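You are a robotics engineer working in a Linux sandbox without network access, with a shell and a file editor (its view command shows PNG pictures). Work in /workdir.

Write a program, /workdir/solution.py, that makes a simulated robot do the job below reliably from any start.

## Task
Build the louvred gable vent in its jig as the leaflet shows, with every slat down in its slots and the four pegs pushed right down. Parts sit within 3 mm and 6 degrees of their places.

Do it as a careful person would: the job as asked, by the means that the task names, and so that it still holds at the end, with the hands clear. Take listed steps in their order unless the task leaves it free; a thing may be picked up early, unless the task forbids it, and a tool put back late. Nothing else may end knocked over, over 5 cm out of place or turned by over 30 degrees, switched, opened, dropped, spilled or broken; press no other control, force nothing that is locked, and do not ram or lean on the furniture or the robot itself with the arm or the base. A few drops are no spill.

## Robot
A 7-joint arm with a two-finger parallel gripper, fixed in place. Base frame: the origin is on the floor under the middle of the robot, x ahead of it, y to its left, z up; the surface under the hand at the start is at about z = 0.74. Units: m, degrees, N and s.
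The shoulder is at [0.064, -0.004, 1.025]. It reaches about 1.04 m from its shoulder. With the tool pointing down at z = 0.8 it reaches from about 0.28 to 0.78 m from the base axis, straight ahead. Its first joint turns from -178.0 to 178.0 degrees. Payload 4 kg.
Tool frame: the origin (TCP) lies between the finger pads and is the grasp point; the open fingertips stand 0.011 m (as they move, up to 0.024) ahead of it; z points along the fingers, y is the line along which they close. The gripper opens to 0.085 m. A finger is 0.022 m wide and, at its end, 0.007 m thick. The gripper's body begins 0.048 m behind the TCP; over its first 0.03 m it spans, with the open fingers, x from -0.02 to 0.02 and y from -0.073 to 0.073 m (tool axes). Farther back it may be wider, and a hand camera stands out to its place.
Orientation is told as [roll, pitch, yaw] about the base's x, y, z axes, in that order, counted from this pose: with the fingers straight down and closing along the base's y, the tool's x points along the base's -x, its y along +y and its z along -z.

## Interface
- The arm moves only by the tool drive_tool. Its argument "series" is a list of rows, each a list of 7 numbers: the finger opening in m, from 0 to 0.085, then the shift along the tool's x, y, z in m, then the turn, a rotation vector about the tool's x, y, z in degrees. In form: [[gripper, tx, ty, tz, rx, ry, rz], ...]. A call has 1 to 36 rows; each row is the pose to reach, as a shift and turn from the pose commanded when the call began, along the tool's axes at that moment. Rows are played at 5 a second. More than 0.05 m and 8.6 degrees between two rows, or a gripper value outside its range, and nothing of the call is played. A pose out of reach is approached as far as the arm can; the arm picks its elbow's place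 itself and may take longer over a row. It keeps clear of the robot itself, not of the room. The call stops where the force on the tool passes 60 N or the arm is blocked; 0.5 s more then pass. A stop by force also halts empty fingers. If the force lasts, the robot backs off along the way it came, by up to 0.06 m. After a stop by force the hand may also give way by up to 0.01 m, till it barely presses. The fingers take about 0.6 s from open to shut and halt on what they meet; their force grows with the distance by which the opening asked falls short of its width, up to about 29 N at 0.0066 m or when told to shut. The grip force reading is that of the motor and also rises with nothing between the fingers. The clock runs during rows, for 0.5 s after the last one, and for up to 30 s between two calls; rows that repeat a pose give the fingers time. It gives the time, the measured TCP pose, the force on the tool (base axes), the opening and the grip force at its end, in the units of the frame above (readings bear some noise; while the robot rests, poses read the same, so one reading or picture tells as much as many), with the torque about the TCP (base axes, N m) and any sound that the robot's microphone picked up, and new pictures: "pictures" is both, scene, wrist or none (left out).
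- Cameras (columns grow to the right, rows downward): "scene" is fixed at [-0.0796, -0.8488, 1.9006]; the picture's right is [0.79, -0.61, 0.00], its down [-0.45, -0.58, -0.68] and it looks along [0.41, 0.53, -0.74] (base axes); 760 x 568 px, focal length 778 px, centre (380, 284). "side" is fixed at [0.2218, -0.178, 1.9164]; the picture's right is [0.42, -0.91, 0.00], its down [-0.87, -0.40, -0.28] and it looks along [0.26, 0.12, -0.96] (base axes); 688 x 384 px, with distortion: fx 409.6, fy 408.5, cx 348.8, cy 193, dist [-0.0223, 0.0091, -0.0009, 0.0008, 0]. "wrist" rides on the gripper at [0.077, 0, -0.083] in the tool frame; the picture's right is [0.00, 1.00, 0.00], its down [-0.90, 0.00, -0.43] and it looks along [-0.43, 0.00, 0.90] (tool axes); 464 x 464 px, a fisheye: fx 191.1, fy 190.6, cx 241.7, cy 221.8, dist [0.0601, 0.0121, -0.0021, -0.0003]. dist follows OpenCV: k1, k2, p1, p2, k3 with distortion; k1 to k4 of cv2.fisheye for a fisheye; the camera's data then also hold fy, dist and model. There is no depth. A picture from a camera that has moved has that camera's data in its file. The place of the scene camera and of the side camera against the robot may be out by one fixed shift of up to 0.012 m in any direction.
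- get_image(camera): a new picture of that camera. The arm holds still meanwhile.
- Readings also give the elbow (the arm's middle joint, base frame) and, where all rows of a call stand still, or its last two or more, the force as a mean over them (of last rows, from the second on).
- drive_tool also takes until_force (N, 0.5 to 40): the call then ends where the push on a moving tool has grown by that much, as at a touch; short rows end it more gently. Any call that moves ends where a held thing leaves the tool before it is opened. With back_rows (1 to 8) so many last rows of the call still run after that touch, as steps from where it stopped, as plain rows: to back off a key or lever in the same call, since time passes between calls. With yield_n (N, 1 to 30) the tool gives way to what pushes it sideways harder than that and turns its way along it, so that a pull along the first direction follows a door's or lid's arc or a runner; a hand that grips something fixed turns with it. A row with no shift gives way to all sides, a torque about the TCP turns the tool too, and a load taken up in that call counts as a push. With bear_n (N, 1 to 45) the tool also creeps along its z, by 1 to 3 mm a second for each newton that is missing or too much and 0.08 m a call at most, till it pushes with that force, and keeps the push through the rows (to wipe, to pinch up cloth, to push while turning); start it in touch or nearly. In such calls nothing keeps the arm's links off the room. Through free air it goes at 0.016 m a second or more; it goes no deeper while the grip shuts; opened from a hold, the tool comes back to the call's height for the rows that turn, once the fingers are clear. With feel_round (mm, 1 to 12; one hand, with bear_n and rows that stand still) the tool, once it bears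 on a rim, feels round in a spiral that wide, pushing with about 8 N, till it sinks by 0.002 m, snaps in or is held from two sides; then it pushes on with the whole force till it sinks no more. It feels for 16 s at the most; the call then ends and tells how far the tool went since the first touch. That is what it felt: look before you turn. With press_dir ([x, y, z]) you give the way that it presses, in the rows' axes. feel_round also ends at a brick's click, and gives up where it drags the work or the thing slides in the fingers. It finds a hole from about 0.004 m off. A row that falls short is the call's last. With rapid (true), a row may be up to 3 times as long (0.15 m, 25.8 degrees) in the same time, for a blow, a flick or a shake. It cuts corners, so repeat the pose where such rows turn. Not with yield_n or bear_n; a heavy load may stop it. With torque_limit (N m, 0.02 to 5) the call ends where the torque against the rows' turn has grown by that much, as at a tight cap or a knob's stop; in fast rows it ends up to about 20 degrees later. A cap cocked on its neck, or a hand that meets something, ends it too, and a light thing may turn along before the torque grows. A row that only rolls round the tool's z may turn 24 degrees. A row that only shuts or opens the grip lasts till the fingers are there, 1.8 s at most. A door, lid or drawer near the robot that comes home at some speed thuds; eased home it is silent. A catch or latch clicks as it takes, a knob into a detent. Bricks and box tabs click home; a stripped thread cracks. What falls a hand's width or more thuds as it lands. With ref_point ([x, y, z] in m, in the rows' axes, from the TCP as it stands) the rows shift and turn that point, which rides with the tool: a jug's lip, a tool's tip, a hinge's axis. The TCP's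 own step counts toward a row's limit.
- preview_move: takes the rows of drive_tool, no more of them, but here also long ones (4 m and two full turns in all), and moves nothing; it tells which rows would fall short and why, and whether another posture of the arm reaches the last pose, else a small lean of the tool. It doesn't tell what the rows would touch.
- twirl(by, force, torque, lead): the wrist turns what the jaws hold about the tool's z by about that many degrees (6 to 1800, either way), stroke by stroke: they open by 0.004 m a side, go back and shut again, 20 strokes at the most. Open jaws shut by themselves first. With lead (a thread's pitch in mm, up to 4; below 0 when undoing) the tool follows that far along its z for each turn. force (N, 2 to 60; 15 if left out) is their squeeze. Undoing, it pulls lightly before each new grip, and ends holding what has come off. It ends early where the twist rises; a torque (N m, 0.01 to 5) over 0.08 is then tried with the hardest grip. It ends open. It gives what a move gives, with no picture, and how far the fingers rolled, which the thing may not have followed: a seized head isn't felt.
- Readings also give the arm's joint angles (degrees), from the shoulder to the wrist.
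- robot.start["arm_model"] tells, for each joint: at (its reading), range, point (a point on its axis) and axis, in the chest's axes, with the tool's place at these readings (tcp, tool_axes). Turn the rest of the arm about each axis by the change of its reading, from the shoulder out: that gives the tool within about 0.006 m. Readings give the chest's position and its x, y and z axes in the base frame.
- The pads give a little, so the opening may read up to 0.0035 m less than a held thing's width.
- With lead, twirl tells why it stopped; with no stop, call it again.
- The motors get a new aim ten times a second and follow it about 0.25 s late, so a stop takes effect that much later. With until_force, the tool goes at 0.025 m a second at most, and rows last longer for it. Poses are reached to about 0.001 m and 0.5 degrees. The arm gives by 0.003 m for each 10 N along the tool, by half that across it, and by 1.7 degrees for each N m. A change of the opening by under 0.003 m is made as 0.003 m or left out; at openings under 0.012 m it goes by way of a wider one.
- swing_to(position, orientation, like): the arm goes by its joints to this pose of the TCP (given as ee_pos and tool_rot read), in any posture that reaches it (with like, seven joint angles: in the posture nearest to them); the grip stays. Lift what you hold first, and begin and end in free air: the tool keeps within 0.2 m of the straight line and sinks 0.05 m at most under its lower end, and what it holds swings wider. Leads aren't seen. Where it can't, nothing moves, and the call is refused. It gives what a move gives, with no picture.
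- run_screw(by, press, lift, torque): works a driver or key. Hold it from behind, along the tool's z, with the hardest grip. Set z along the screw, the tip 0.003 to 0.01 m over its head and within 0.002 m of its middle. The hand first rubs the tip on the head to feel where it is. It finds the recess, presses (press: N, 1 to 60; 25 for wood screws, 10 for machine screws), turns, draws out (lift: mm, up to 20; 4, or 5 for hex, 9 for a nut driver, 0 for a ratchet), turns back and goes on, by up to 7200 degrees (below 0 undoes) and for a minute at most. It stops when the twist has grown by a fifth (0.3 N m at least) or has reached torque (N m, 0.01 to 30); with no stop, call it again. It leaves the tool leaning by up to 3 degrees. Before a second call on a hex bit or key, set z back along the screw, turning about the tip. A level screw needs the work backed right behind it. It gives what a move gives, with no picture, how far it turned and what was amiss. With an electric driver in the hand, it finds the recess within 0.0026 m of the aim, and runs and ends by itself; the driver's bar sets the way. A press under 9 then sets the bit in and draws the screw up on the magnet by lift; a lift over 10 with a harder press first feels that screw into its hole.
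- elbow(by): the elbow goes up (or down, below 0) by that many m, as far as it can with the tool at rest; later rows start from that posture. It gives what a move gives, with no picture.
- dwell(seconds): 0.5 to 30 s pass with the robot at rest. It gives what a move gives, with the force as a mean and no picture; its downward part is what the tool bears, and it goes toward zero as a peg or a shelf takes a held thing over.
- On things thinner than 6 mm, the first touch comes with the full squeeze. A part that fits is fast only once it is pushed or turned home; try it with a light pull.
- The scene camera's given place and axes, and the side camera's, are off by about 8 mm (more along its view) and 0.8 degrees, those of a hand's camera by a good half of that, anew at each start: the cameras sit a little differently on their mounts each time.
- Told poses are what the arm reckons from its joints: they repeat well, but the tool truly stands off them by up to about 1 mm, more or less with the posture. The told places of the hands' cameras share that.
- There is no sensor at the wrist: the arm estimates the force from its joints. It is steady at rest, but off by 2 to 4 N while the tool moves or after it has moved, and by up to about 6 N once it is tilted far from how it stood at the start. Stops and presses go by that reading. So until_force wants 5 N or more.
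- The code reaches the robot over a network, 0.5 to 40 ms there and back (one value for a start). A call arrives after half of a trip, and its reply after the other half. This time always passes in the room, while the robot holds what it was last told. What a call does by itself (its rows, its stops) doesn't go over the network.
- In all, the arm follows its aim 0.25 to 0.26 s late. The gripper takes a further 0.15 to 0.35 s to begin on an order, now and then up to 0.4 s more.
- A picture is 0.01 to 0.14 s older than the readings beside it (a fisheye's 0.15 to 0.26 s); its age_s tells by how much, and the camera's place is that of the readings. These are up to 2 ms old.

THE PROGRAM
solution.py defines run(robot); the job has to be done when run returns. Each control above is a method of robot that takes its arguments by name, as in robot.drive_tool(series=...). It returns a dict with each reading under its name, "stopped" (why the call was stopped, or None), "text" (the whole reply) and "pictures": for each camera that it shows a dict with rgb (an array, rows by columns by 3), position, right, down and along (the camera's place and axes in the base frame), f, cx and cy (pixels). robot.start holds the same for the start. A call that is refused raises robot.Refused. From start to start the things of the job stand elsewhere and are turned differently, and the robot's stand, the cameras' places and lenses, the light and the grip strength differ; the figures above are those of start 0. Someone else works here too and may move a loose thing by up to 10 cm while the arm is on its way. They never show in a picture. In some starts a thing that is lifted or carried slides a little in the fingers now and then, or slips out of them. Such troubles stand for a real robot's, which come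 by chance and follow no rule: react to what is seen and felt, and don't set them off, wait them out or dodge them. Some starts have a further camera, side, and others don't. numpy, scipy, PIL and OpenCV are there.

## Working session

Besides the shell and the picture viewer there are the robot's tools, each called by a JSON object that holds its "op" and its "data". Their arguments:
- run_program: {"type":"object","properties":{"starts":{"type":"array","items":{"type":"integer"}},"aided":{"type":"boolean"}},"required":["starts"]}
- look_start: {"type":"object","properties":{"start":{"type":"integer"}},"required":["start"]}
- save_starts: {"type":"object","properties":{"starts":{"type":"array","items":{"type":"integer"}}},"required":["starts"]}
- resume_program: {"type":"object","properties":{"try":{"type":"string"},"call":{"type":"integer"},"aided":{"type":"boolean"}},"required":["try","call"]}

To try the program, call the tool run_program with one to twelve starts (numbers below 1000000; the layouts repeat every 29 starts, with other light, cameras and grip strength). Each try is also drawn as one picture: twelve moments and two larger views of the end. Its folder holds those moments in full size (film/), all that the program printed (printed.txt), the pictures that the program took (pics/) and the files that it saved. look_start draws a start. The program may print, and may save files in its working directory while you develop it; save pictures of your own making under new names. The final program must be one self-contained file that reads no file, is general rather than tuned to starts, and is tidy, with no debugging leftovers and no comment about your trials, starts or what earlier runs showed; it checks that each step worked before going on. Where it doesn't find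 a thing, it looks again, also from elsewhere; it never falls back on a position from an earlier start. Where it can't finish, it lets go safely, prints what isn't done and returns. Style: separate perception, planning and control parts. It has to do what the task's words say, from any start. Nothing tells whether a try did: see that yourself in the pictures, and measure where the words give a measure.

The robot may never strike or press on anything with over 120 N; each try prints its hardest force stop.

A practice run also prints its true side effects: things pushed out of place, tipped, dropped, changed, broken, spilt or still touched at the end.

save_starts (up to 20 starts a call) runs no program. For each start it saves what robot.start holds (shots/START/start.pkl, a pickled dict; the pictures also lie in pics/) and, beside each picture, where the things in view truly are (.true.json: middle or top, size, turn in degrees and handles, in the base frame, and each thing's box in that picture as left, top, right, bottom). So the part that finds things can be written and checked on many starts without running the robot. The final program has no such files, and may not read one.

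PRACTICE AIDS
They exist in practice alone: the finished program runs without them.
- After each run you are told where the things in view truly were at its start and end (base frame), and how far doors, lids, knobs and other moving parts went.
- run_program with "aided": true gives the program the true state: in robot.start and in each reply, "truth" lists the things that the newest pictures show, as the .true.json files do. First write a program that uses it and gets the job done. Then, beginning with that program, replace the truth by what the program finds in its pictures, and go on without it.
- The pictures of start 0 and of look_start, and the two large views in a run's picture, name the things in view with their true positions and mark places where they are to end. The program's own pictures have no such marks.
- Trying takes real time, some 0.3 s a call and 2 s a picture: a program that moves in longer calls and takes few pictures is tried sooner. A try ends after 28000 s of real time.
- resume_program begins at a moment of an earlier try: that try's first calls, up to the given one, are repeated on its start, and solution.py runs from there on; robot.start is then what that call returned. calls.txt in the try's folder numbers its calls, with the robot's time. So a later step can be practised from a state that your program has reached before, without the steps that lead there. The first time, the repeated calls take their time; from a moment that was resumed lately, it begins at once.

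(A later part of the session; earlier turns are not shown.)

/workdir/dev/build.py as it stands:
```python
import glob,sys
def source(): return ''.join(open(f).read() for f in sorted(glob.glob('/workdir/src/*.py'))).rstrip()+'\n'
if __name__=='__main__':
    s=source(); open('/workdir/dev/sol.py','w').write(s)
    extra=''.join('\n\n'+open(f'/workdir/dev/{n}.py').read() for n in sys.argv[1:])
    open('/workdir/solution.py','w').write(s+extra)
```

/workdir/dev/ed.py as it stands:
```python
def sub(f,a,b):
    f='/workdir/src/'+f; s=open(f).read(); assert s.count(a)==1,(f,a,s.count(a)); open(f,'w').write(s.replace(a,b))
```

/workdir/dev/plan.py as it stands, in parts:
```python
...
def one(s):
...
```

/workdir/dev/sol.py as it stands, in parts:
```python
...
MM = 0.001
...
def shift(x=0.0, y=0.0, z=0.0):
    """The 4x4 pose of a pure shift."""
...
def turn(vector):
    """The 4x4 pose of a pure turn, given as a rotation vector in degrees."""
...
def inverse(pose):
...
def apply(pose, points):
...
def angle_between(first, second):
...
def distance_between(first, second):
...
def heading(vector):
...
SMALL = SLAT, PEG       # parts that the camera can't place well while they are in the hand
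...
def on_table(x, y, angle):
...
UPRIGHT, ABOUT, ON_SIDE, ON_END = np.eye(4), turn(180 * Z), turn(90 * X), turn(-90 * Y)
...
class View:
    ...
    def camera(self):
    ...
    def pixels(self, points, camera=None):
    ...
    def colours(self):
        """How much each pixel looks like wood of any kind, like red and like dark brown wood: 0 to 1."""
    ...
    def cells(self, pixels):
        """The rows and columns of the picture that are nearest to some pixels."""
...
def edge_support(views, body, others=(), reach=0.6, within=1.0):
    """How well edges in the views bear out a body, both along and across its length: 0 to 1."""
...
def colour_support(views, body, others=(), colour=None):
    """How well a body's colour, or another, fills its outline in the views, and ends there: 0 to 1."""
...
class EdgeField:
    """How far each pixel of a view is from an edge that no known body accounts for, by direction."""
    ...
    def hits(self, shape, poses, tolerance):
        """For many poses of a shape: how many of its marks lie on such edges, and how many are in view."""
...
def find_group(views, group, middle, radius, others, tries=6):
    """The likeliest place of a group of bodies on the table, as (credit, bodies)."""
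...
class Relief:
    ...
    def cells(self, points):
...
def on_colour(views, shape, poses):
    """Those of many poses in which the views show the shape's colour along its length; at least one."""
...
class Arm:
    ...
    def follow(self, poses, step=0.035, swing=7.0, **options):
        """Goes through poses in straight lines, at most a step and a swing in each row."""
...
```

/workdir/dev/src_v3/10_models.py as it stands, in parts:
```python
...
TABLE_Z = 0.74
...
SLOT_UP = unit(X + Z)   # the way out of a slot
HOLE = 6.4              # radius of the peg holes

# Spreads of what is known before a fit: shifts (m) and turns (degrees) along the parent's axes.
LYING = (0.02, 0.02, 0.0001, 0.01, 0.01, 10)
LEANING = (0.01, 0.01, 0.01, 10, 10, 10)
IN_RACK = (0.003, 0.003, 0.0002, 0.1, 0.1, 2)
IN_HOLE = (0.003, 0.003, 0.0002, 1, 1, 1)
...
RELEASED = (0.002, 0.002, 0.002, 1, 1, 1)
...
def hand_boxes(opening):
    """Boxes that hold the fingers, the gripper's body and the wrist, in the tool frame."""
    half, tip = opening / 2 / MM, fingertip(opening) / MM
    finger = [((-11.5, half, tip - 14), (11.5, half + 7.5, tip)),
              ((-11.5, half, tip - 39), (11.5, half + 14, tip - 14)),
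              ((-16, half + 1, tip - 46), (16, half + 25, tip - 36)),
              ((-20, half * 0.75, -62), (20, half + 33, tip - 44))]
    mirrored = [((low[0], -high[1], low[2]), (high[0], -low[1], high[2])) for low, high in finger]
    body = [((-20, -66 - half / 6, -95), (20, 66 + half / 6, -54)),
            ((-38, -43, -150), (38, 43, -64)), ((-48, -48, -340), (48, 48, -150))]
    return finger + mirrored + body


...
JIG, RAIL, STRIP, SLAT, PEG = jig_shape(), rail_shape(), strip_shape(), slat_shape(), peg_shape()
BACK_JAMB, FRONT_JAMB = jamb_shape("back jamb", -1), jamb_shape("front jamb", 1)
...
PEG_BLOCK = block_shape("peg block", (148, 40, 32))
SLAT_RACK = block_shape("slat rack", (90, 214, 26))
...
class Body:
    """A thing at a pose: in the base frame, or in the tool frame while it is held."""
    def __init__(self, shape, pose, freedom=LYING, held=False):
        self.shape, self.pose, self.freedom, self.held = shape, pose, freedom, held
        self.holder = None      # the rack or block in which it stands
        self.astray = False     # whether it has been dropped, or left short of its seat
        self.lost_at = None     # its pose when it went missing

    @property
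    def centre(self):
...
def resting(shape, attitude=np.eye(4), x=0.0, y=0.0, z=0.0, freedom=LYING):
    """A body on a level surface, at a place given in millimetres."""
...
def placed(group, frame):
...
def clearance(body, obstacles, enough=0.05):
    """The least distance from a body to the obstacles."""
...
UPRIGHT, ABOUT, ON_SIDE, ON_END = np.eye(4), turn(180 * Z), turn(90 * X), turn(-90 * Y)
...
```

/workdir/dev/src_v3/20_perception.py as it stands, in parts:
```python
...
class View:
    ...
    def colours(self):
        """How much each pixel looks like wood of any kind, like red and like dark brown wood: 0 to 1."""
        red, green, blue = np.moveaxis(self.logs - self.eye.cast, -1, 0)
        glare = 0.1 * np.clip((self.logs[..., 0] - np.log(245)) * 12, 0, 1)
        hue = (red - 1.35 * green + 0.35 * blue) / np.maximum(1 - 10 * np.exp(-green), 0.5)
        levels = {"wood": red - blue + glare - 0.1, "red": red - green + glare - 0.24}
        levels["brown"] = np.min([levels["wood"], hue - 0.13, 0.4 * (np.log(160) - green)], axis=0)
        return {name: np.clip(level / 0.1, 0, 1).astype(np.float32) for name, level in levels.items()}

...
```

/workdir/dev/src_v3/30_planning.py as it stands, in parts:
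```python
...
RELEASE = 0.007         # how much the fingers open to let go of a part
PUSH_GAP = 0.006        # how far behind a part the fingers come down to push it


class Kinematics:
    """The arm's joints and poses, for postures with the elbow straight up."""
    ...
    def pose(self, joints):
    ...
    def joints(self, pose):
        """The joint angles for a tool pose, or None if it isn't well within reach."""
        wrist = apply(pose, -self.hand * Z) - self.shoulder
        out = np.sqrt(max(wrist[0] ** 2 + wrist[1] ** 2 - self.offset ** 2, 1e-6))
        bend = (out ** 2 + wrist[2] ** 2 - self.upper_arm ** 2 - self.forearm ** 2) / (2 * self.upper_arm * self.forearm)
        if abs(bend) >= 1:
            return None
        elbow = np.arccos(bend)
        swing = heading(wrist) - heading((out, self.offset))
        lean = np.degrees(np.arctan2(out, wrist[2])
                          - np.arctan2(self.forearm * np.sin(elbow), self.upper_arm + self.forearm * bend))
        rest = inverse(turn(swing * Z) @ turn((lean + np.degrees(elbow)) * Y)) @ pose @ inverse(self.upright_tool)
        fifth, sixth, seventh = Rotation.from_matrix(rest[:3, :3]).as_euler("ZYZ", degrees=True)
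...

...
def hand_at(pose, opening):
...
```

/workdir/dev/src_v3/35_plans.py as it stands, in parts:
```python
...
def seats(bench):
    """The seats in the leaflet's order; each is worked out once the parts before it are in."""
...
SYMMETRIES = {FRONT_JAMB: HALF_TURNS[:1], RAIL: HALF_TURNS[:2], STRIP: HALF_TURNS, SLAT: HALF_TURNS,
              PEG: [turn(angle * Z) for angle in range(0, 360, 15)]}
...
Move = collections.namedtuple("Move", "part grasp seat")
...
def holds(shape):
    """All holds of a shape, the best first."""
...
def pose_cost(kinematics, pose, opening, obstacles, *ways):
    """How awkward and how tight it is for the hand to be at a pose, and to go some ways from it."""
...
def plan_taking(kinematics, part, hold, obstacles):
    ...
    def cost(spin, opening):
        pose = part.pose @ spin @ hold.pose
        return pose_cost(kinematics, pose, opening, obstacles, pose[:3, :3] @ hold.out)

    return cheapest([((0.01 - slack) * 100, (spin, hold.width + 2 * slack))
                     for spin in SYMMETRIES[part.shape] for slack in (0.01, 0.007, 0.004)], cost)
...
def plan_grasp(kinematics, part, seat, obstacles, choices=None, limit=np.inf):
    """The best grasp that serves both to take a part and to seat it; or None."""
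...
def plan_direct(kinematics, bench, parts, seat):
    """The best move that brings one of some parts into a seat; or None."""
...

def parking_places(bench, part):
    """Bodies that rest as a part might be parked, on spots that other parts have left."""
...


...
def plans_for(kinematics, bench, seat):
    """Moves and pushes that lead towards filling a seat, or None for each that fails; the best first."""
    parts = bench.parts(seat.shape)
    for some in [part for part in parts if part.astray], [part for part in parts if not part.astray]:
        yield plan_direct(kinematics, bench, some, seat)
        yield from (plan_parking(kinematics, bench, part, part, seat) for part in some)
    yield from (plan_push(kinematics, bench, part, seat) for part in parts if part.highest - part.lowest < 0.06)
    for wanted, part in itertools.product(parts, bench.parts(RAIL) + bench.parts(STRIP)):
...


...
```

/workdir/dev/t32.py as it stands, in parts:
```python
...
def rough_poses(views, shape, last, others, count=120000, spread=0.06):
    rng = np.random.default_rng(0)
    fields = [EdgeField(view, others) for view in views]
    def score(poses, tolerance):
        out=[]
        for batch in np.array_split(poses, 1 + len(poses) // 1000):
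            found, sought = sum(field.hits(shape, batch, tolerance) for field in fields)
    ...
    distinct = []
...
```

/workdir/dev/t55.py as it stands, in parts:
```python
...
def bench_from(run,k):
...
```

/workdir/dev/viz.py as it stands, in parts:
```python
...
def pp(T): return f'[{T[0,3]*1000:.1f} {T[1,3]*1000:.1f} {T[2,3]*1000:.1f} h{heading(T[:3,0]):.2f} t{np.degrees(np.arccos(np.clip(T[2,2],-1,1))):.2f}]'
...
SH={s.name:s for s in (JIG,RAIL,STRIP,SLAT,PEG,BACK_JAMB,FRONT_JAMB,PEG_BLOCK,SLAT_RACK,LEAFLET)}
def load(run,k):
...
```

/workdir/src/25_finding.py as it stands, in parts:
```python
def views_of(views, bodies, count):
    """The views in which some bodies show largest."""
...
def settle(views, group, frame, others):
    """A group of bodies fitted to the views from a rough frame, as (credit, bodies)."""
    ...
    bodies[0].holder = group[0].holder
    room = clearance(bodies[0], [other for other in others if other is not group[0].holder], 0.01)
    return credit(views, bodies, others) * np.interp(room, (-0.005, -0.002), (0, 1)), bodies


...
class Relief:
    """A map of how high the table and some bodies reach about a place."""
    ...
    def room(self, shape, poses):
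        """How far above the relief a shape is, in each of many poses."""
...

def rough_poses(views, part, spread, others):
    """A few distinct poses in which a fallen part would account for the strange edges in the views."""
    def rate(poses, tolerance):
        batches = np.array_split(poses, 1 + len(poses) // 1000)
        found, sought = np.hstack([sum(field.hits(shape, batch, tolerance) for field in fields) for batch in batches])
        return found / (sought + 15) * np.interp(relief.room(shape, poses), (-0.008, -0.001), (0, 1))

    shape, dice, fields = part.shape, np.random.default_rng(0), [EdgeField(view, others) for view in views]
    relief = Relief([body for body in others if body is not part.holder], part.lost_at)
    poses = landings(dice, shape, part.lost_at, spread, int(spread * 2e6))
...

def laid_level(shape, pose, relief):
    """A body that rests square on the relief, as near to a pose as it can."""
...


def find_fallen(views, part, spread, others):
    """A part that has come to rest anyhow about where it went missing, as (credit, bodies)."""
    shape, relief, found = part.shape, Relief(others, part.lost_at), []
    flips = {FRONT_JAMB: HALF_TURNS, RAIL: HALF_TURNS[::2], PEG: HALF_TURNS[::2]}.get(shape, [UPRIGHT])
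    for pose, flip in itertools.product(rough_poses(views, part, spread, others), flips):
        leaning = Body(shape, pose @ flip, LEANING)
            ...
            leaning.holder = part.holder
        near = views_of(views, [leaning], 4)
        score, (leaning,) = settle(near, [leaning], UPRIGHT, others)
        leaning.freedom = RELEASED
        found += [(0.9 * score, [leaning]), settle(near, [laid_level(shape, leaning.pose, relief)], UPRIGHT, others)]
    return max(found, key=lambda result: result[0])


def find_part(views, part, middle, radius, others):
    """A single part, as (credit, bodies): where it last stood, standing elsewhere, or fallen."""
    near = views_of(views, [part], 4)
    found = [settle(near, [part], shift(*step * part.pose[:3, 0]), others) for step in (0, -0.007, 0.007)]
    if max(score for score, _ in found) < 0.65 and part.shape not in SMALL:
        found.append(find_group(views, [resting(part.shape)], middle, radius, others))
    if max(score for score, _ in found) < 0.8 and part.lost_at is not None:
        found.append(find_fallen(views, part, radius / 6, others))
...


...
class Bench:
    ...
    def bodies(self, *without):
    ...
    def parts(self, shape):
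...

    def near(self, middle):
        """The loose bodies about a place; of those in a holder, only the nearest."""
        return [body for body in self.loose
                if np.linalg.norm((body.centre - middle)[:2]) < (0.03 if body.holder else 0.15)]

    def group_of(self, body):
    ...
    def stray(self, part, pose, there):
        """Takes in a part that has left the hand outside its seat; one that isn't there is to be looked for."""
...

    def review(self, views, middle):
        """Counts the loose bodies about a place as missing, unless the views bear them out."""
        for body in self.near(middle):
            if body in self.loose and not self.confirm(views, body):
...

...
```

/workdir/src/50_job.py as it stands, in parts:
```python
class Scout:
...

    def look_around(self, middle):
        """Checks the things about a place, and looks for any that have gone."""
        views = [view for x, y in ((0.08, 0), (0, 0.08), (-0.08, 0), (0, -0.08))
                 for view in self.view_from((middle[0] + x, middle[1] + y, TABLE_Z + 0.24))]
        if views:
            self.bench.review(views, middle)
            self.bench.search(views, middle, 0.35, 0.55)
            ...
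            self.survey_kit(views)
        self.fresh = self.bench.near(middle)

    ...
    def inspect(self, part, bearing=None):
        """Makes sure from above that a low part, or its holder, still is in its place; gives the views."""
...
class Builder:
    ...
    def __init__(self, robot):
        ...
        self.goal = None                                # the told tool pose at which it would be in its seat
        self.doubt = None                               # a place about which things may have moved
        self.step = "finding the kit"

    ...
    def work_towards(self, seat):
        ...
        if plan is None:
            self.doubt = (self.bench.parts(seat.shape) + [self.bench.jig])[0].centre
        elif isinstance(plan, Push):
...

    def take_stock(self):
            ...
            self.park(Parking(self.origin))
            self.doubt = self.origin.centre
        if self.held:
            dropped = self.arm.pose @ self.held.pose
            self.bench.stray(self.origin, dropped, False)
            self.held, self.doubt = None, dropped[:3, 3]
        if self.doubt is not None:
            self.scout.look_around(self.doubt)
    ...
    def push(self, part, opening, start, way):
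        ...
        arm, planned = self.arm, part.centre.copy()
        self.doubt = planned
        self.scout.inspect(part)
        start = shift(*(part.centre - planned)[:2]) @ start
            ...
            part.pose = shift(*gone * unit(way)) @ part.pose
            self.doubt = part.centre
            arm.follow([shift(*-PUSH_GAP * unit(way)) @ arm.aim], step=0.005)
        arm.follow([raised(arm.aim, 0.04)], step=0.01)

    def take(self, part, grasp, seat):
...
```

```bash
cd /workdir/dev; cp -r ../src src_v4; python3 - <<'E'
from ed import sub
# finder
sub('25_finding.py','''    room = clearance(bodies[0], [other for other in others if other is not group[0].holder], 0.01)
''','''    room = min([0.01] + [clearance(bodies[0], [other], 0.01) + (PLAY if other.holder else 0)
                         for other in others if other is not group[0].holder])
''')
sub('10_models.py','''HOLE = 6.4              # radius of the peg holes
''','''HOLE = 6.4              # radius of the peg holes
PLAY = 0.004            # how far the top of a part can give way in its holder
''')
sub('10_models.py','IN_RACK = (0.003, 0.003, 0.0002, 0.1, 0.1, 2)','IN_RACK = (0.003, 0.003, 0.0002, 1, 1, 2)')
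sub('25_finding.py','''def rough_poses(views, part, spread, others):
    """A few distinct poses in which a fallen part would account for the strange edges in the views."""
    def rate(poses, tolerance):
        batches = np.array_split(poses, 1 + len(poses) // 1000)
        found, sought = np.hstack([sum(field.hits(shape, batch, tolerance) for field in fields) for batch in batches])
        return found / (sought + 15) * np.interp(relief.room(shape, poses), (-0.008, -0.001), (0, 1))

    shape, dice, fields = part.shape, np.random.default_rng(0), [EdgeField(view, others) for view in views]
''','''def novelty(fields, shape, poses, tolerance):
    """For many poses of a shape, the share of its edges that show where no known body has one."""
    batches = np.array_split(poses, 1 + len(poses) // 1000)
    found, sought = np.hstack([sum(field.hits(shape, batch, tolerance) for field in fields) for batch in batches])
    return found / (sought + 15)


def rough_poses(fields, part, spread, others):
    """A few distinct poses in which a fallen part would account for the strange edges in some views."""
    def rate(poses, tolerance):
        return novelty(fields, shape, poses, tolerance) * np.interp(relief.room(shape, poses), (-0.008, -0.001), (0, 1))

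    shape, dice, views = part.shape, np.random.default_rng(0), [field.view for field in fields]
''')
sub('25_finding.py','''    shape, relief, found = part.shape, Relief(others, part.lost_at), []
''','''    shape, relief, found = part.shape, Relief(others, part.lost_at), [(0.0, [])]
    fields = {view: EdgeField(view, others) for view in views}
''')
sub('25_finding.py','''itertools.product(rough_poses(views, part, spread, others), flips):''','''itertools.product(rough_poses(list(fields.values()), part, spread, others), flips):''')
sub('25_finding.py','''        near = views_of(views, [leaning], 4)
        score, (leaning,) = settle(near, [leaning], UPRIGHT, others)
        leaning.freedom = RELEASED
        found += [(0.9 * score, [leaning]), settle(near, [laid_level(shape, leaning.pose, relief)], UPRIGHT, others)]
''','''        near = views_of(views, [leaning], 4) or views
        score, (leaning,) = settle(near, [leaning], UPRIGHT, others)
        leaning.freedom = RELEASED
        level = settle(near, [laid_level(shape, leaning.pose, relief)], UPRIGHT, others)
        for score, (body,) in (0.9 * score, [leaning]), level:
            share = novelty([fields[view] for view in near], shape, body.pose[None], 1.5)[0]
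            found.append((score * np.interp(share, (0.2, 0.45), (0.4, 1)), [body]))
''')
sub('25_finding.py','''    def near(self, middle):
        """The loose bodies about a place; of those in a holder, only the nearest."""
        return [body for body in self.loose
                if np.linalg.norm((body.centre - middle)[:2]) < (0.03 if body.holder else 0.15)]
''','''    def near(self, doubted):
        """The loose bodies about a doubted one; of those in a holder, none but itself."""
        return [body for body in self.loose
                if body is doubted or not body.holder and np.linalg.norm((body.centre - doubted.centre)[:2]) < 0.15]
''')
sub('25_finding.py','''    def review(self, views, middle):
        """Counts the loose bodies about a place as missing, unless the views bear them out."""
        for body in self.near(middle):''','''    def review(self, views, doubted):
        """Counts the loose bodies about a doubted one as missing, unless the views bear them out."""
        for body in self.near(doubted):''')
sub('50_job.py','''    def look_around(self, middle):
        """Checks the things about a place, and looks for any that have gone."""
''','''    def look_around(self, doubted):
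        """Checks a doubted body and the things about it, and looks for any that have gone."""
        middle, before = doubted.centre, self.bench.bodies()
''')
sub('50_job.py','self.bench.review(views, middle)','self.bench.review(views, doubted)')
sub('50_job.py','self.fresh = self.bench.near(middle)','self.fresh = self.bench.near(doubted) + [body for body in self.bench.loose if body not in before]')
sub('50_job.py','# a place about which things may have moved','# a body that may have moved, with others near it')
sub('50_job.py','(self.bench.parts(seat.shape) + [self.bench.jig])[0].centre','(self.bench.parts(seat.shape) + [self.bench.jig])[0]')
sub('50_job.py','self.doubt = self.origin.centre','self.doubt = self.origin')
sub('50_job.py','''            dropped = self.arm.pose @ self.held.pose
            self.bench.stray(self.origin, dropped, False)
            self.held, self.doubt = None, dropped[:3, 3]
''','''            self.held, self.doubt = None, Body(self.held.shape, self.arm.pose @ self.held.pose)
            self.bench.stray(self.origin, self.doubt.pose, False)
''')
sub('50_job.py','''        self.doubt = planned
''','''        self.doubt = part
''')
sub('50_job.py','''            self.doubt = part.centre
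            arm.follow([shift(*-PUSH_GAP''','''            arm.follow([shift(*-PUSH_GAP''')
sub('50_job.py','''        self.doubt = part.centre
        views = self.scout.inspect(part, heading((part.pose @ grasp.taken @ hold.pose)[:3, 0]))
''','''        self.doubt = part
        views = self.scout.inspect(part, heading((part.pose @ grasp.taken @ hold.pose)[:3, 0]))
        part.tried.append(part.pose @ grasp.taken @ hold.pose)
''')
sub('50_job.py','''        self.doubt = part.centre
        self.bench.stray(part''','''        self.doubt = part
        self.bench.stray(part''')
sub('10_models.py','''        self.lost_at = None     # its pose when it went missing
''','''        self.lost_at = None     # its pose when it went missing
        self.tried = []         # the tool poses with which the hand has gone for it
''')
sub('35_plans.py','''        pose = part.pose @ spin @ hold.pose
        return pose_cost(kinematics, pose, opening, obstacles, pose[:3, :3] @ hold.out)
''','''        pose = part.pose @ spin @ hold.pose
        failures = sum(distance_between(pose, other) < 0.012 and angle_between(pose, other) < 12 for other in part.tried)
        return 1.5 * failures + pose_cost(kinematics, pose, opening, obstacles, pose[:3, :3] @ hold.out)
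''')
sub('35_plans.py','''def parking_places(bench, part):''','''def plan_righting(kinematics, bench, part, seat):
    """A move that takes a leaning slat by its top edge, so that the shutting fingers stand it up; or None."""
    if part.shape is not SLAT or abs(part.pose[2, 0]) > 0.05 or not 0.72 < abs(part.pose[2, 2]) < 0.97:
        return None
    upright, = placed([resting(SLAT, z=(part.lowest - TABLE_Z) / MM)], part.footing)
    obstacles, spins = bench.bodies(part), SYMMETRIES[SLAT][:2]
    choices = [hold for hold in holds(SLAT) if hold.width < 0.01 and all(
        clearance(hand_at(upright.pose @ spin @ hold.pose, opening), obstacles) > 0.001
        for spin in spins for opening in (0.025, 0.055))]
    grasp = plan_grasp(kinematics, upright, seat, obstacles, choices)
    return grasp and Move(part, grasp._replace(opening=0.055, taken=inverse(part.pose) @ upright.pose @ grasp.taken), seat)


def parking_places(bench, part):''')
sub('35_plans.py','''        yield plan_direct(kinematics, bench, some, seat)
''','''        yield plan_direct(kinematics, bench, some, seat)
        yield from (plan_righting(kinematics, bench, part, seat) for part in some)
''')
sub('10_models.py','''    finger = [((-11.5, half, tip - 14), (11.5, half + 7.5, tip)),
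''','''    finger = [((-11.5, half, tip - 5), (11.5, half + 7.5, tip)),
              ((-11.5, half, tip - 14), (11.5, half + 10, tip - 5)),
''')
sub('30_planning.py','''        wrist = apply(pose, -self.hand * Z) - self.shoulder
''','''        if np.linalg.norm((apply(pose, HAND_EXTREMES) - self.shoulder)[:, :2], axis=1).min() < TRUNK:
            return None
        wrist = apply(pose, -self.hand * Z) - self.shoulder
''')
sub('30_planning.py','''PUSH_GAP = 0.006        # how far behind a part the fingers come down to push it
''','''PUSH_GAP = 0.006        # how far behind a part the fingers come down to push it
TRUNK = 0.2             # how far the hand keeps from the robot's upright axis
HAND_EXTREMES = [(0, 0, 0.02), (0.1, 0, -0.07), (0.1, 0, -0.21), (0, -0.073, -0.07), (0, 0.073, -0.07)]
''')
E
python3 build.py; cat plan.py; cat > t60.py <<'E'
# finder + plan on recorded look-arounds
from plan import *
from viz import load,pp,SH
from t55 import bench_from
import time
K=Kinematics(pickle.load(open('/workdir/shots/13/start.pkl','rb')))
def bench_at(run,k):
    b=bench_from(run,k); jig=b.jig
    inj=[x for x in b.loose if np.abs(apply(inverse(jig.pose),x.centre)[:2]).max()<0.15 and abs(apply(inverse(jig.pose),x.centre)[1])<0.085]
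    b.seated+=inj; b.loose=[x for x in b.loose if x not in inj]
    for x in b.loose:
        h={SLAT:SLAT_RACK,PEG:PEG_BLOCK}.get(x.shape)
        if h: x.holder=b.parts(h)[0]; x.freedom=IN_RACK if x.shape is SLAT else IN_HOLE
    return b
if __name__=='__main__':
  for run,k0,ks,at in (('019_start102',34,range(36,40),(530,160,20)),('019_start100',45,range(47,51),(628,245,128)),('019_start104',44,range(46,50),(398,539,47)),('019_start105',68,range(71,75),None),('019_start110',30,range(32,36),(428,439,33))):
    b=bench_at(run,ks[0]); views=[load(run,k)[0] for k in ks]
    prev=[x for x in load(run,k0)[1] if x.shape is SLAT and all(distance_between(x.pose,y.pose)>0.005 for y in b.bodies())]
    part=Body(SLAT,prev[0].pose,IN_RACK); part.holder=b.parts(SLAT_RACK)[0]
    if at is None: at=(*np.mean([v.camera[:2,3] for v in views],axis=0)*1000,45)
    lost=shift(at[0]*MM,at[1]*MM,0.87)@turn(at[2]*Z); b.stray(part,lost,False); t=time.process_time()
    b.review(views,Body(SLAT,lost)); c,(f,)=find_part(views,part,lost[:3,3],0.35,b.bodies())
    truth=pickle.load(open(f'/workdir/runs/{run}/view{ks[-1]:03d}.pkl','rb'))['truth']
    print(run,round(c,2),pp(f.pose),'err',min(np.linalg.norm(f.centre-t['centre']) for t in truth if t['name']=='louvre slat')*1000,len(b.missing),time.process_time()-t)
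    if c>0.55:
        f.astray=True; b.loose.append(f); S=seats(b); keep=b.seated; b.seated=[keep[0]]; next(S); b.seated=[keep[0]]+[x for x in keep if x.shape is FRONT_JAMB]
        for _ in range(1+sum(x.shape is SLAT for x in keep)): seat=next(S)
        b.seated=keep; p=next(filter(None,plans_for(K,b,seat)),None); g=p.grasp
        print('   plan',seat.label,p.part is f,p.seat is seat,g.cost,g.opening,g.short,pp(f.pose@g.taken@g.hold.pose))
E
OMP_NUM_THREADS=1 python3 t60.py
```

```text
# offline plan check on all layouts
from sv import *
from multiprocessing import Pool
KNOWN={}
for d in sorted(glob.glob('/workdir/runs/0[01]*')):
    fs=sorted(glob.glob(d+'/view*.pkl'))
    if len(fs)>14:
        r=pickle.load(open(fs[14],'rb'))
        b={n:p for n,p,h in r['bodies']}
        if 'leaflet' in b: KNOWN[int(d.split('start')[1])%29]=(b['jig'],b['leaflet'])
def bench_of(s):
    T=truth(s); get=lambda n:[t for t in T if t['name']==n]; b=Bench(); b.missing=[]
    if s in KNOWN: jig,leaf=KNOWN[s]
    else:
        j0,l0=KNOWN[13]; P=pickle.load(open(f'/workdir/shots/{s}/start.pkl','rb'))['pictures']['scene']
        def red(j):
            q=apply(j@BACK_SEAT,BACK_JAMB.shell)-P['position']; z=q@P['along']; u=(P['cx']+P['f']*(q@P['right'])/z).astype(int).clip(0,759); v=(P['cy']+P['f']*(q@P['down'])/z).astype(int).clip(0,P['rgb'].shape[0]-1)
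            c=np.log(P['rgb'][v,u]+10.); return np.clip(c[:,0]-c[:,1],0,0.5).mean()
        jig=max([j for j,_ in KNOWN.values()],key=red)
        if get('back jamb'):
            t=get('back jamb')[0]; a=t['yaw']; a=a if np.cos(np.radians(a+90)-np.arctan2(t['centre'][1],t['centre'][0]))>0 else a+180
            jig=on_table(*t['centre'][:2],a)@shift(y=-0.077)
        leaf=jig@inverse(j0)@l0
    b.jig,jamb=placed(JIG_GROUP,jig); b.seated=[jamb]; b.fixtures=[b.jig,Body(LEAFLET,leaf)]
    for n,sh in (('front jamb',FRONT_JAMB),('notched rail',RAIL),('cover strip',STRIP)):
        for t in get(n):
            a=t['yaw']
            b.loose+=placed([resting(sh)],on_table(*t['centre'][:2],a))
    for n,g,off in (('louvre slat',KIT[1],90),('tall peg',KIT[2],0)):
        P=np.array([t['centre'][:2] for t in get(n)]); d=np.linalg.svd(P-P.mean(0))[2][0]
        bs=placed(g,on_table(*P.mean(0),heading(d)+off)); b.loose+=bs
        for x in bs[1:]: x.holder=bs[0]
    return b
def one(s):
    K=Kinematics(pickle.load(open(f'/workdir/shots/{s}/start.pkl','rb'))); b=bench_of(s); out=[]; t0=time.process_time()
    for seat in seats(b):
        for _ in range(4):
            m=next(filter(None,plans_for(K,b,seat)),None)
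            if not m: return f'{s} '+' '.join(out)+' FAIL '+seat.label
            if isinstance(m,Push):
                m.part.pose=shift(*m.way*(1-0.007/np.linalg.norm(m.way)))@m.part.pose; out.append(f'PUSH{np.linalg.norm(m.way)*1000:.0f}/o{m.opening*1000:.0f}/l{np.degrees(np.arccos(min(1,-m.start[2,2]))):.0f}')
            elif m.seat is not seat:
                b.pick(m.part); b.stray(m.seat.body,m.seat.pose,True); out.append(f'PARK:{m.part.shape.name[:4]}:{m.grasp.cost:.1f}:t{m.seat.pose[2,2]:.0f}')
            else: break
        part,g,_=m; b.pick(part); held=Body(part.shape,inverse(g.hold.pose),held=True); p=part.pose@g.taken@g.hold.pose; goal=seat.pose@g.seated@g.hold.pose; f=''
        v=plan_view(K,np.array([*part.centre[:2],part.highest+0.17]),heading(p[:3,0]))
        if v is None or clearance(hand_at(v,WIDE),b.bodies())<0.02: f+='V'
        elif route(K,v,p@shift(*g.hold.out),g.opening,None,b.bodies()) is None: f+='A'
        if seat.shape in SMALL:
            top=plan_press(K,seat,b.bodies(),goal)
            if top is None: f+='P'
            elif route(K,goal@shift(*g.hold.out),seat.backed_out(top,0.05),0.0,None,b.bodies()) is None: f+='Q'
            elif angle_between(top,goal)>12: f+='t'
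        out.append(f'{g.cost:.1f}{f}'+('s' if g.short else '')+('*' if g.hold.width>{SLAT:0.01,STRIP:0.033}.get(part.shape,0.03) or part.shape is STRIP and g.hold.width<0.03 else '')); b.seated.append(Body(seat.shape,seat.pose))
    return f'{s} '+' '.join(out)+f' {time.process_time()-t0:.0f}s'
if __name__=='__main__':
  cv2.setNumThreads(1)
  with Pool(2) as p:
    for l in p.imap(one,[int(a) for a in sys.argv[1:]] or range(29)): print(l,flush=True)
019_start102 0.56 [526.5 174.2 792.8 h20.52 t137.36] err 4.19697660291061 1 10.498977186
   plan slat 1 True True 3.614952485135739 0.016 0 [556.2 158.4 821.8 h-152.73 t137.36]
019_start100 0.49 [610.4 297.7 776.0 h151.84 t2.39] err 0.7059103250769101 1 9.895494933999998
019_start104 0.47 [354.7 583.2 778.6 h45.73 t20.52] err 10.520510518925247 1 13.375793818999998
019_start105 0.48 [485.3 347.2 806.1 h42.76 t90.00] err 30.448136073721294 1 10.384190963999998
019_start110 0.65 [369.9 477.3 767.9 h35.49 t120.06] err 0.36205092381665754 1 15.239712307000005
   plan slat 1 False True 0.3 0.022 0 [387.4 456.2 752.0 h35.49 t59.94]
```

```bash
cd /workdir/dev; python3 - <<'E'
from ed import sub
sub('25_finding.py','''def laid_level(shape, pose, relief):''','''def lodged_poses(fields, standing):
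    """The likeliest poses of a slat that has come to lean on one of those that stand in the rack."""
    poses = [slat.pose @ shift(along, side * 0.014, 0.014) @ turn(side * 36 * X)
             for slat in standing for side in (-1, 1) for along in np.arange(-0.04, 0.041, 0.004)]
    return [poses[k] for k in np.argsort(-novelty(fields, SLAT, np.array(poses), 2))[:3]] if poses else []


def laid_level(shape, pose, relief):''')
sub('25_finding.py','''    fields = {view: EdgeField(view, others) for view in views}
''','''    fields = [EdgeField(view, others) for view in views]
    poses = rough_poses(fields, part, spread, others)
    poses += lodged_poses(fields, [body for body in others if body.holder and body.shape is shape is SLAT])
''')
sub('25_finding.py','''itertools.product(rough_poses(list(fields.values()), part, spread, others), flips):''','''itertools.product(poses, flips):''')
sub('25_finding.py','''novelty([fields[view] for view in near], shape''','''novelty([field for field in fields if field.view in near], shape''')
E
python3 build.py; OMP_NUM_THREADS=1 python3 t60.py;  python3 show.py 019_start105 1.5 3 0 71 72 73 74 75 76
```

```text
019_start102 0.75 [524.8 177.1 790.1 h-155.42 t35.38] err 0.24811257350337573 1 12.280017974
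   plan slat 1 True True 1.8932995147700658 0.055 0 [524.8 177.1 828.6 h24.58 t180.00]
019_start100 0.66 [623.8 264.1 789.8 h152.25 t35.80] err 0.2983924132438664 1 11.037674677
   plan slat 2 True True 1.9269176509936574 0.055 0 [623.8 264.1 828.5 h152.25 t180.00]
019_start104 0.55 [362.0 568.9 789.9 h-134.13 t36.19] err 0.14513924981977241 1 13.235311136000004
   plan slat 2 True True 2.0767717208680185 0.028 0 [377.2 554.3 818.7 h45.87 t143.81]
019_start105 0.48 [485.3 347.2 806.1 h42.76 t90.00] err 30.448136073721294 1 9.384846539999998
019_start110 0.65 [369.9 477.3 767.9 h35.49 t120.06] err 0.36205092381665754 1 14.247603448999996
   plan slat 1 False True 0.3 0.022 0 [387.4 456.2 752.0 h35.49 t59.94]
```

View /workdir/v/a.png

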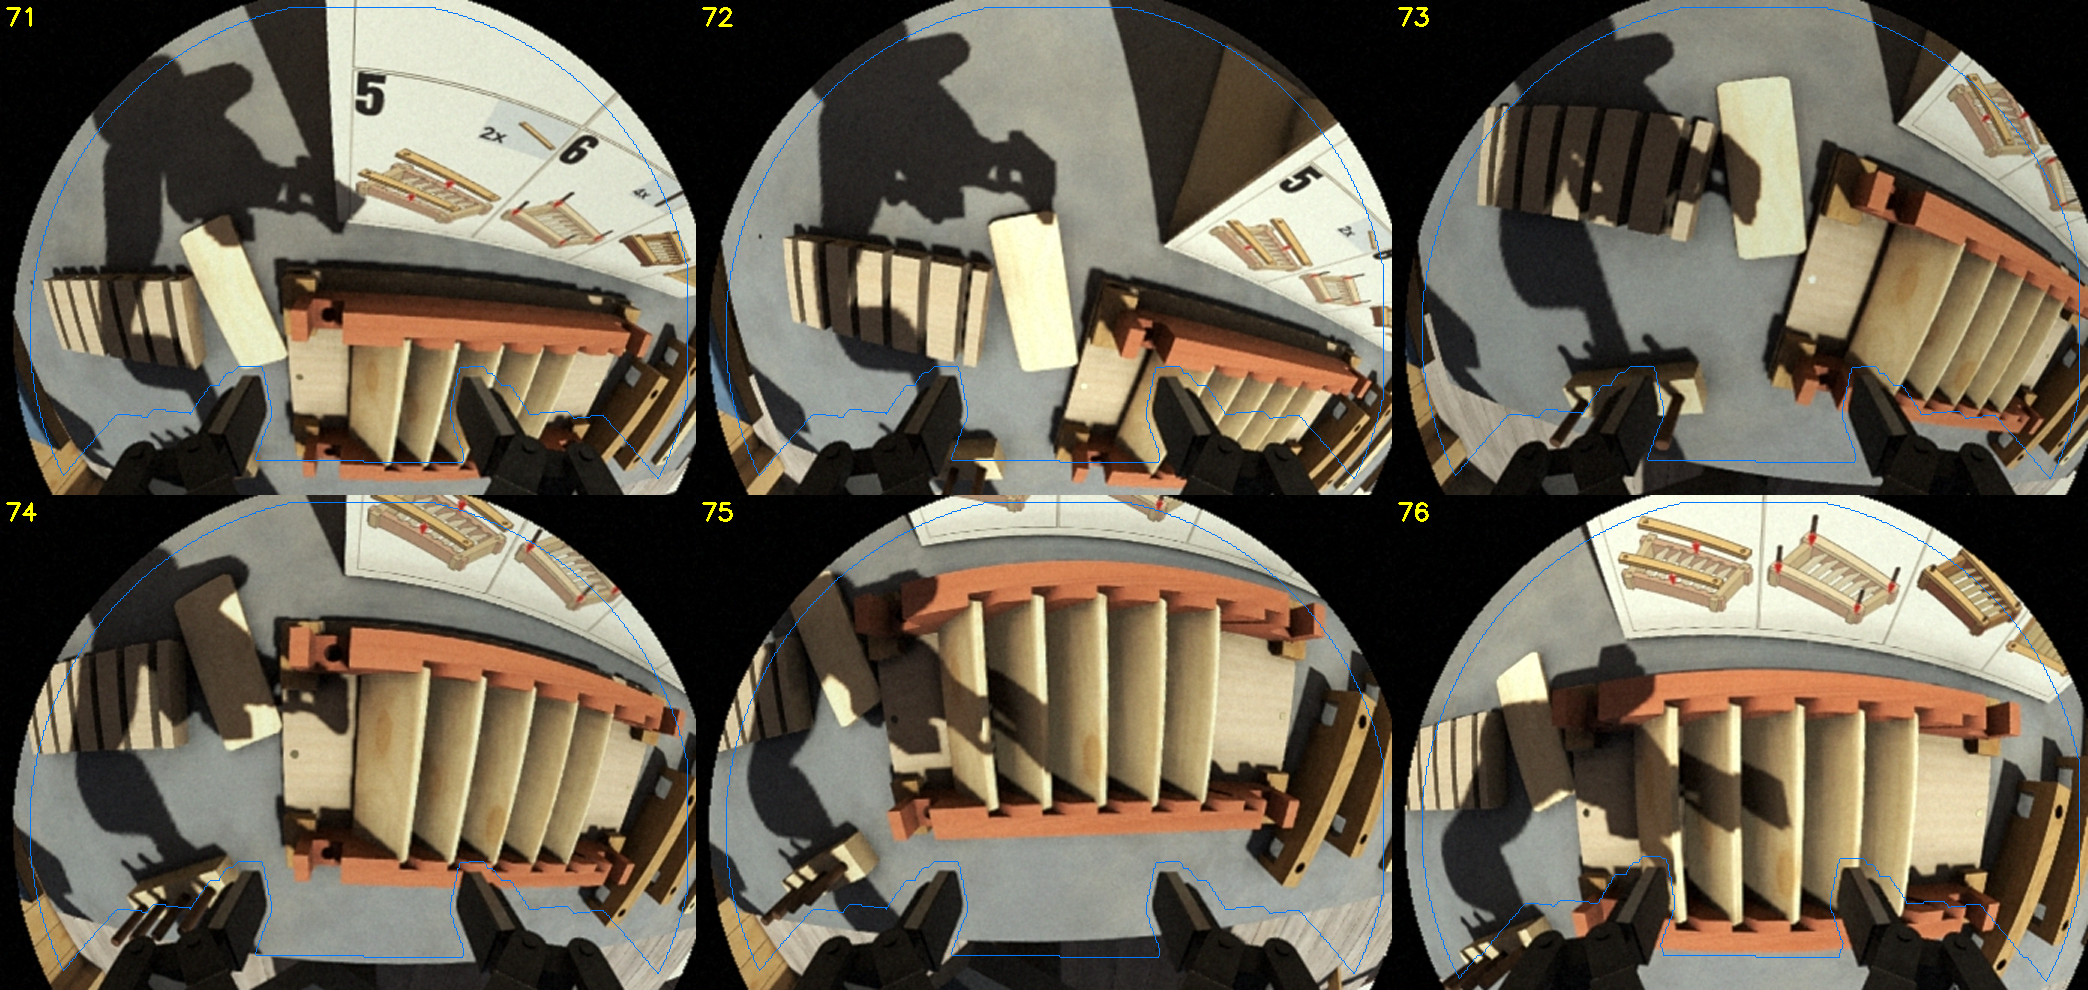

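```bash
cd /workdir/dev; cat > t61.py <<'E'
from t60 import *
run='019_start105'; ks=range(71,75); b=bench_at(run,71); views=[load(run,k)[0] for k in ks]; others=b.bodies()
c,(f,)=settle(views,[resting(SLAT,ON_SIDE)],on_table(0.395,0.541,66),others); print(c,pp(f.pose),edge_support(views,f,others),colour_support(views,f,others),clearance(f,others))
F=[EdgeField(v,others) for v in views]; print('novelty',novelty(F,SLAT,f.pose[None],1.5),novelty(F,SLAT,f.pose[None],4))
print('colour', len(on_colour(views,SLAT,np.array([f.pose,shift(0.485,0.347,0.806)@turn(43*Z)@ON_SIDE]))))
print(np.mean([v.camera[:3,3] for v in views],axis=0))
for v in views:
    u=v.pixels(f.centre); print(v.rgb[v.cells(u)], v.colours['wood'][v.cells(u)], v.eye.cast)
t=time.time(); c,r=find_group(views,[resting(SLAT,ON_SIDE)],np.array([0.44,0.43,0.8]),0.35,others); print(c,r and pp(r[0].pose),time.time()-t)
E
OMP_NUM_THREADS=1 python3 t61.py; sed -n 235p ../runs/019_start105/trace.txt | cut -c1-260
```

```text
0.597063784156881 [394.9 541.5 743.8 h65.42 t90.00] 0.9654429072165059 0.6184351034058466 0.0012441938627703042
novelty [0.71] [0.79]
colour 1
[0.45 0.52 0.98]
[235 236 201] 0.0 [-0.01  0.   -0.07]
[255 255 219] 0.8480521 [-0.01  0.   -0.07]
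[214 209 168] 0.76379204 [-0.01  0.   -0.07]
[78 63 50] 1.0 [-0.01  0.   -0.07]
0.6429807330810892 [394.8 541.5 743.8 h65.43 t90.00] 0.6110961437225342
235 drive_tool {'series': ([0.0, -0.0448, 0.6479, -0.0321, 44.6567, -0.5655, 2.6078], 36)} -> clock: 556.0; ee_pos: [0.464, 0.5177, 0.9103]; tool_rot: [-14.6, -9.5, -135.7]; force: [-1.8, 0.2, 1.2]; ft_torque: [0.1, -0.28, -0.03]; opening: 0.0; grip_force: 27.
```

```bash
cd /workdir/dev; python3 - <<'E'
from ed import sub
sub('20_perception.py','glare = 0.1 * np.clip((self.logs[..., 0] - np.log(245)) * 12, 0, 1)','glare = np.interp(self.logs[..., 0], np.log([225, 260]), (0, 0.1))')
sub('25_finding.py','''    if max(score for score, _ in found) < 0.65 and part.shape not in SMALL:
        found.append(find_group(views, [resting(part.shape)], middle, radius, others))
''','''    if max(score for score, _ in found) < 0.65 and part.shape is not PEG:
        lying = resting(part.shape, ON_SIDE if part.shape is SLAT else UPRIGHT)
        found.append(find_group(views, [lying], middle, radius, others))
''')
sub('25_finding.py','"""A single part, as (credit, bodies): where it last stood, standing elsewhere, or fallen."""','"""A single part, as (credit, bodies): where it last stood, elsewhere on the table, or fallen anyhow."""')
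sub('35_plans.py','''        return 1.5 * failures + pose_cost(kinematics, pose, opening, obstacles, pose[:3, :3] @ hold.out)
''','''        total = 1.5 * failures + pose_cost(kinematics, pose, opening, obstacles, pose[:3, :3] @ hold.out)
        blocked = total < np.inf and clearance(hand_at(pose, hold.width + 0.002), obstacles, 0.002) < 0
        return np.inf if blocked else total
''')
E
python3 build.py; OMP_NUM_THREADS=1 python3 t60.py; OMP_NUM_THREADS=1 timeout 480 python3 plan.py
```

```text
019_start102 0.75 [524.8 177.1 790.1 h-155.42 t35.38] err 0.24811257350337573 1 12.643333682
   plan slat 1 True True 1.8932995147700658 0.055 0 [524.8 177.1 828.6 h24.58 t180.00]
019_start100 0.67 [623.8 264.1 789.8 h152.25 t35.80] err 0.2983924132438664 1 11.350596196000001
   plan slat 2 True True 1.9269176509936574 0.055 0 [623.8 264.1 828.5 h152.25 t180.00]
019_start104 0.56 [357.6 587.2 778.3 h45.66 t18.90] err 8.357864555912977 1 14.139050259000001
   plan slat 2 False True 0.3 0.022 0 [350.2 594.3 808.2 h-134.34 t161.10]
019_start105 0.69 [394.9 541.5 743.8 h65.42 t89.95] err 0.554923543788509 1 10.793240991999994
0 0.2 0.3 0.3 0.3 0.5 0.7 0.6 3.0 0.0 0.2 0.2 0.5s 0.5s 0.5s 0.5s 7s
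1 0.0 0.3 0.3 0.3 0.5 0.7 1.2s 2.1 0.0 0.2 0.4 0.7s 0.5s 0.5s 0.5s 6s
2 0.0 0.3 0.3 0.3 0.3 0.3 0.0 2.1 1.0 0.2 0.4 0.5s 0.5s 0.5s 0.5s 5s
3 0.2 0.3 0.3 0.3 0.3 0.3 0.0 2.1 0.0 0.2 0.8 0.5s 0.5s 0.5s 0.5s 5s
4 0.0 0.3 0.3 0.3 0.3 0.3 0.7s 2.1 0.0 0.2 0.6 0.5s 0.5s 0.5s 0.5s 5s
5 0.0 0.3 0.3 0.3 0.3 0.3 0.7s 2.1 0.0 0.2 0.8 0.5s 0.5s 0.5s 0.5s 5s
6 0.5 0.3 0.3 0.3 0.3 0.3 0.0 2.1 0.0 0.2 PUSH60/o85/l25 0.2 0.5s 0.5s 0.5s 0.5s 6s
7 0.0 0.3 0.3 0.5 0.8 1.1t 1.2t 2.1 0.0 0.2 0.2 0.6s 0.7s 0.5s 0.5s 6s
8 0.6 0.3 0.3 0.3 0.3 0.3 0.5s 2.1 PARK:rail:1.2:t0 0.8 0.2 1.1 0.5s 0.5s 0.5s 0.5s 13s
9 0.0 0.3 0.3 0.3 0.3 0.3 0.0 2.1 0.0 0.2 0.2 0.5s 0.5s 0.5s 0.5s 5s
10 0.0 0.3 0.3 0.3 0.4 0.5 0.4 2.1 0.0 0.2 0.4 0.7s 0.5s 0.5s 0.5s 6s
11 0.5 0.3 0.3 0.3 0.3 0.3 0.0 2.1 0.0 0.2 0.4 0.5s 0.5s 0.5s 0.5s 4s
12 0.0 0.3 0.3 0.3 0.3 0.3 0.2 2.1 0.0 0.2 0.2 0.5s 0.5s 0.5s 0.5s 5s
13 0.1 0.3 0.3 0.3 0.3 0.7 1.6 2.1 0.0 0.2 0.2 0.5s 0.5s 0.5s 0.5s 5s
14 0.5 0.3 0.3 0.3 0.5 0.9 1.5t 2.1 0.0 0.5 0.8 0.5s 0.7s 0.5s 0.5s 6s
15 0.6 0.3 0.3 0.3 0.3 0.5 0.4 2.1 0.0 0.2 2.0 0.5s 0.5s 0.5s 0.5s 5s
16 0.5 0.3 0.3 0.3 0.3 0.3 0.2 2.1 0.0 0.2 0.2 0.5s 0.5s 0.5s 0.5s 4s
17 0.0 0.3 0.3 0.3 0.3 0.5 0.2 2.1 0.0 0.2 0.7 0.7s 0.5s 0.5s 0.5s 5s
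18 0.0 0.3 0.3 0.3 0.3 0.3 0.2 2.1 0.0 0.2 0.6 0.5s 0.5s 0.5s 0.5s 5s
19 0.0 0.3 0.3 0.5 0.7 0.9 0.8 2.1 0.0 0.5 PUSH160/o85/l45 0.2 0.9s 0.5s 0.5s 0.5s 8s
20 0.0 0.3 0.3 0.3 0.3 0.3 0.7s 2.1 0.6 0.2 1.1 0.5s 0.5s 0.5s 0.5s 6s
21 0.0 0.3 0.3 0.3 0.3 0.3 0.2 2.1 0.0 0.2 0.4 0.5s 0.5s 0.5s 0.5s 5s
22 0.2 0.3 0.3 0.3 0.5 0.7 0.6 2.1 0.2 0.2 0.4 0.5s 0.5s 0.5s 0.5s 6s
23 0.5 0.3 0.3 0.3 0.5 0.7 0.6 2.1 0.0 0.2 0.4 0.7s 0.5s 0.5s 0.5s 5s
24 0.0 0.3 0.3 0.3 0.3 0.3 0.0 2.1 0.0 0.2 0.2 0.5s 0.5s 0.5s 0.5s 5s
25 1.5 0.3 0.3 0.3 0.3 0.3 0.0 2.1 0.2 0.2 0.2 0.5s 0.5s 0.5s 0.5s 5s
26 0.0 0.3 0.3 0.3 0.5 0.7 0.6 2.1 0.0 0.2 PUSH80/o85/l25 0.2 0.7s 0.5s 0.5s 0.5s 7s
27 0.6 0.3 0.3 0.3 0.3 0.3 0.0 2.1 0.5 0.2 0.2 0.5s 0.5s 0.5s 0.5s 5s
28 0.0 0.3 0.3 0.3 0.3 0.3 0.7s 2.1 0.0 0.2 0.6 0.5s 0.5s 0.5s 0.5s 5sTraceback (most recent call last):
  File "/workdir/dev/t60.py", line 28, in <module>
    b.seated=keep; p=next(filter(None,plans_for(K,b,seat)),None); g=p.grasp
                                                                    ^^^^^^^
AttributeError: 'Push' object has no attribute 'grasp'
```

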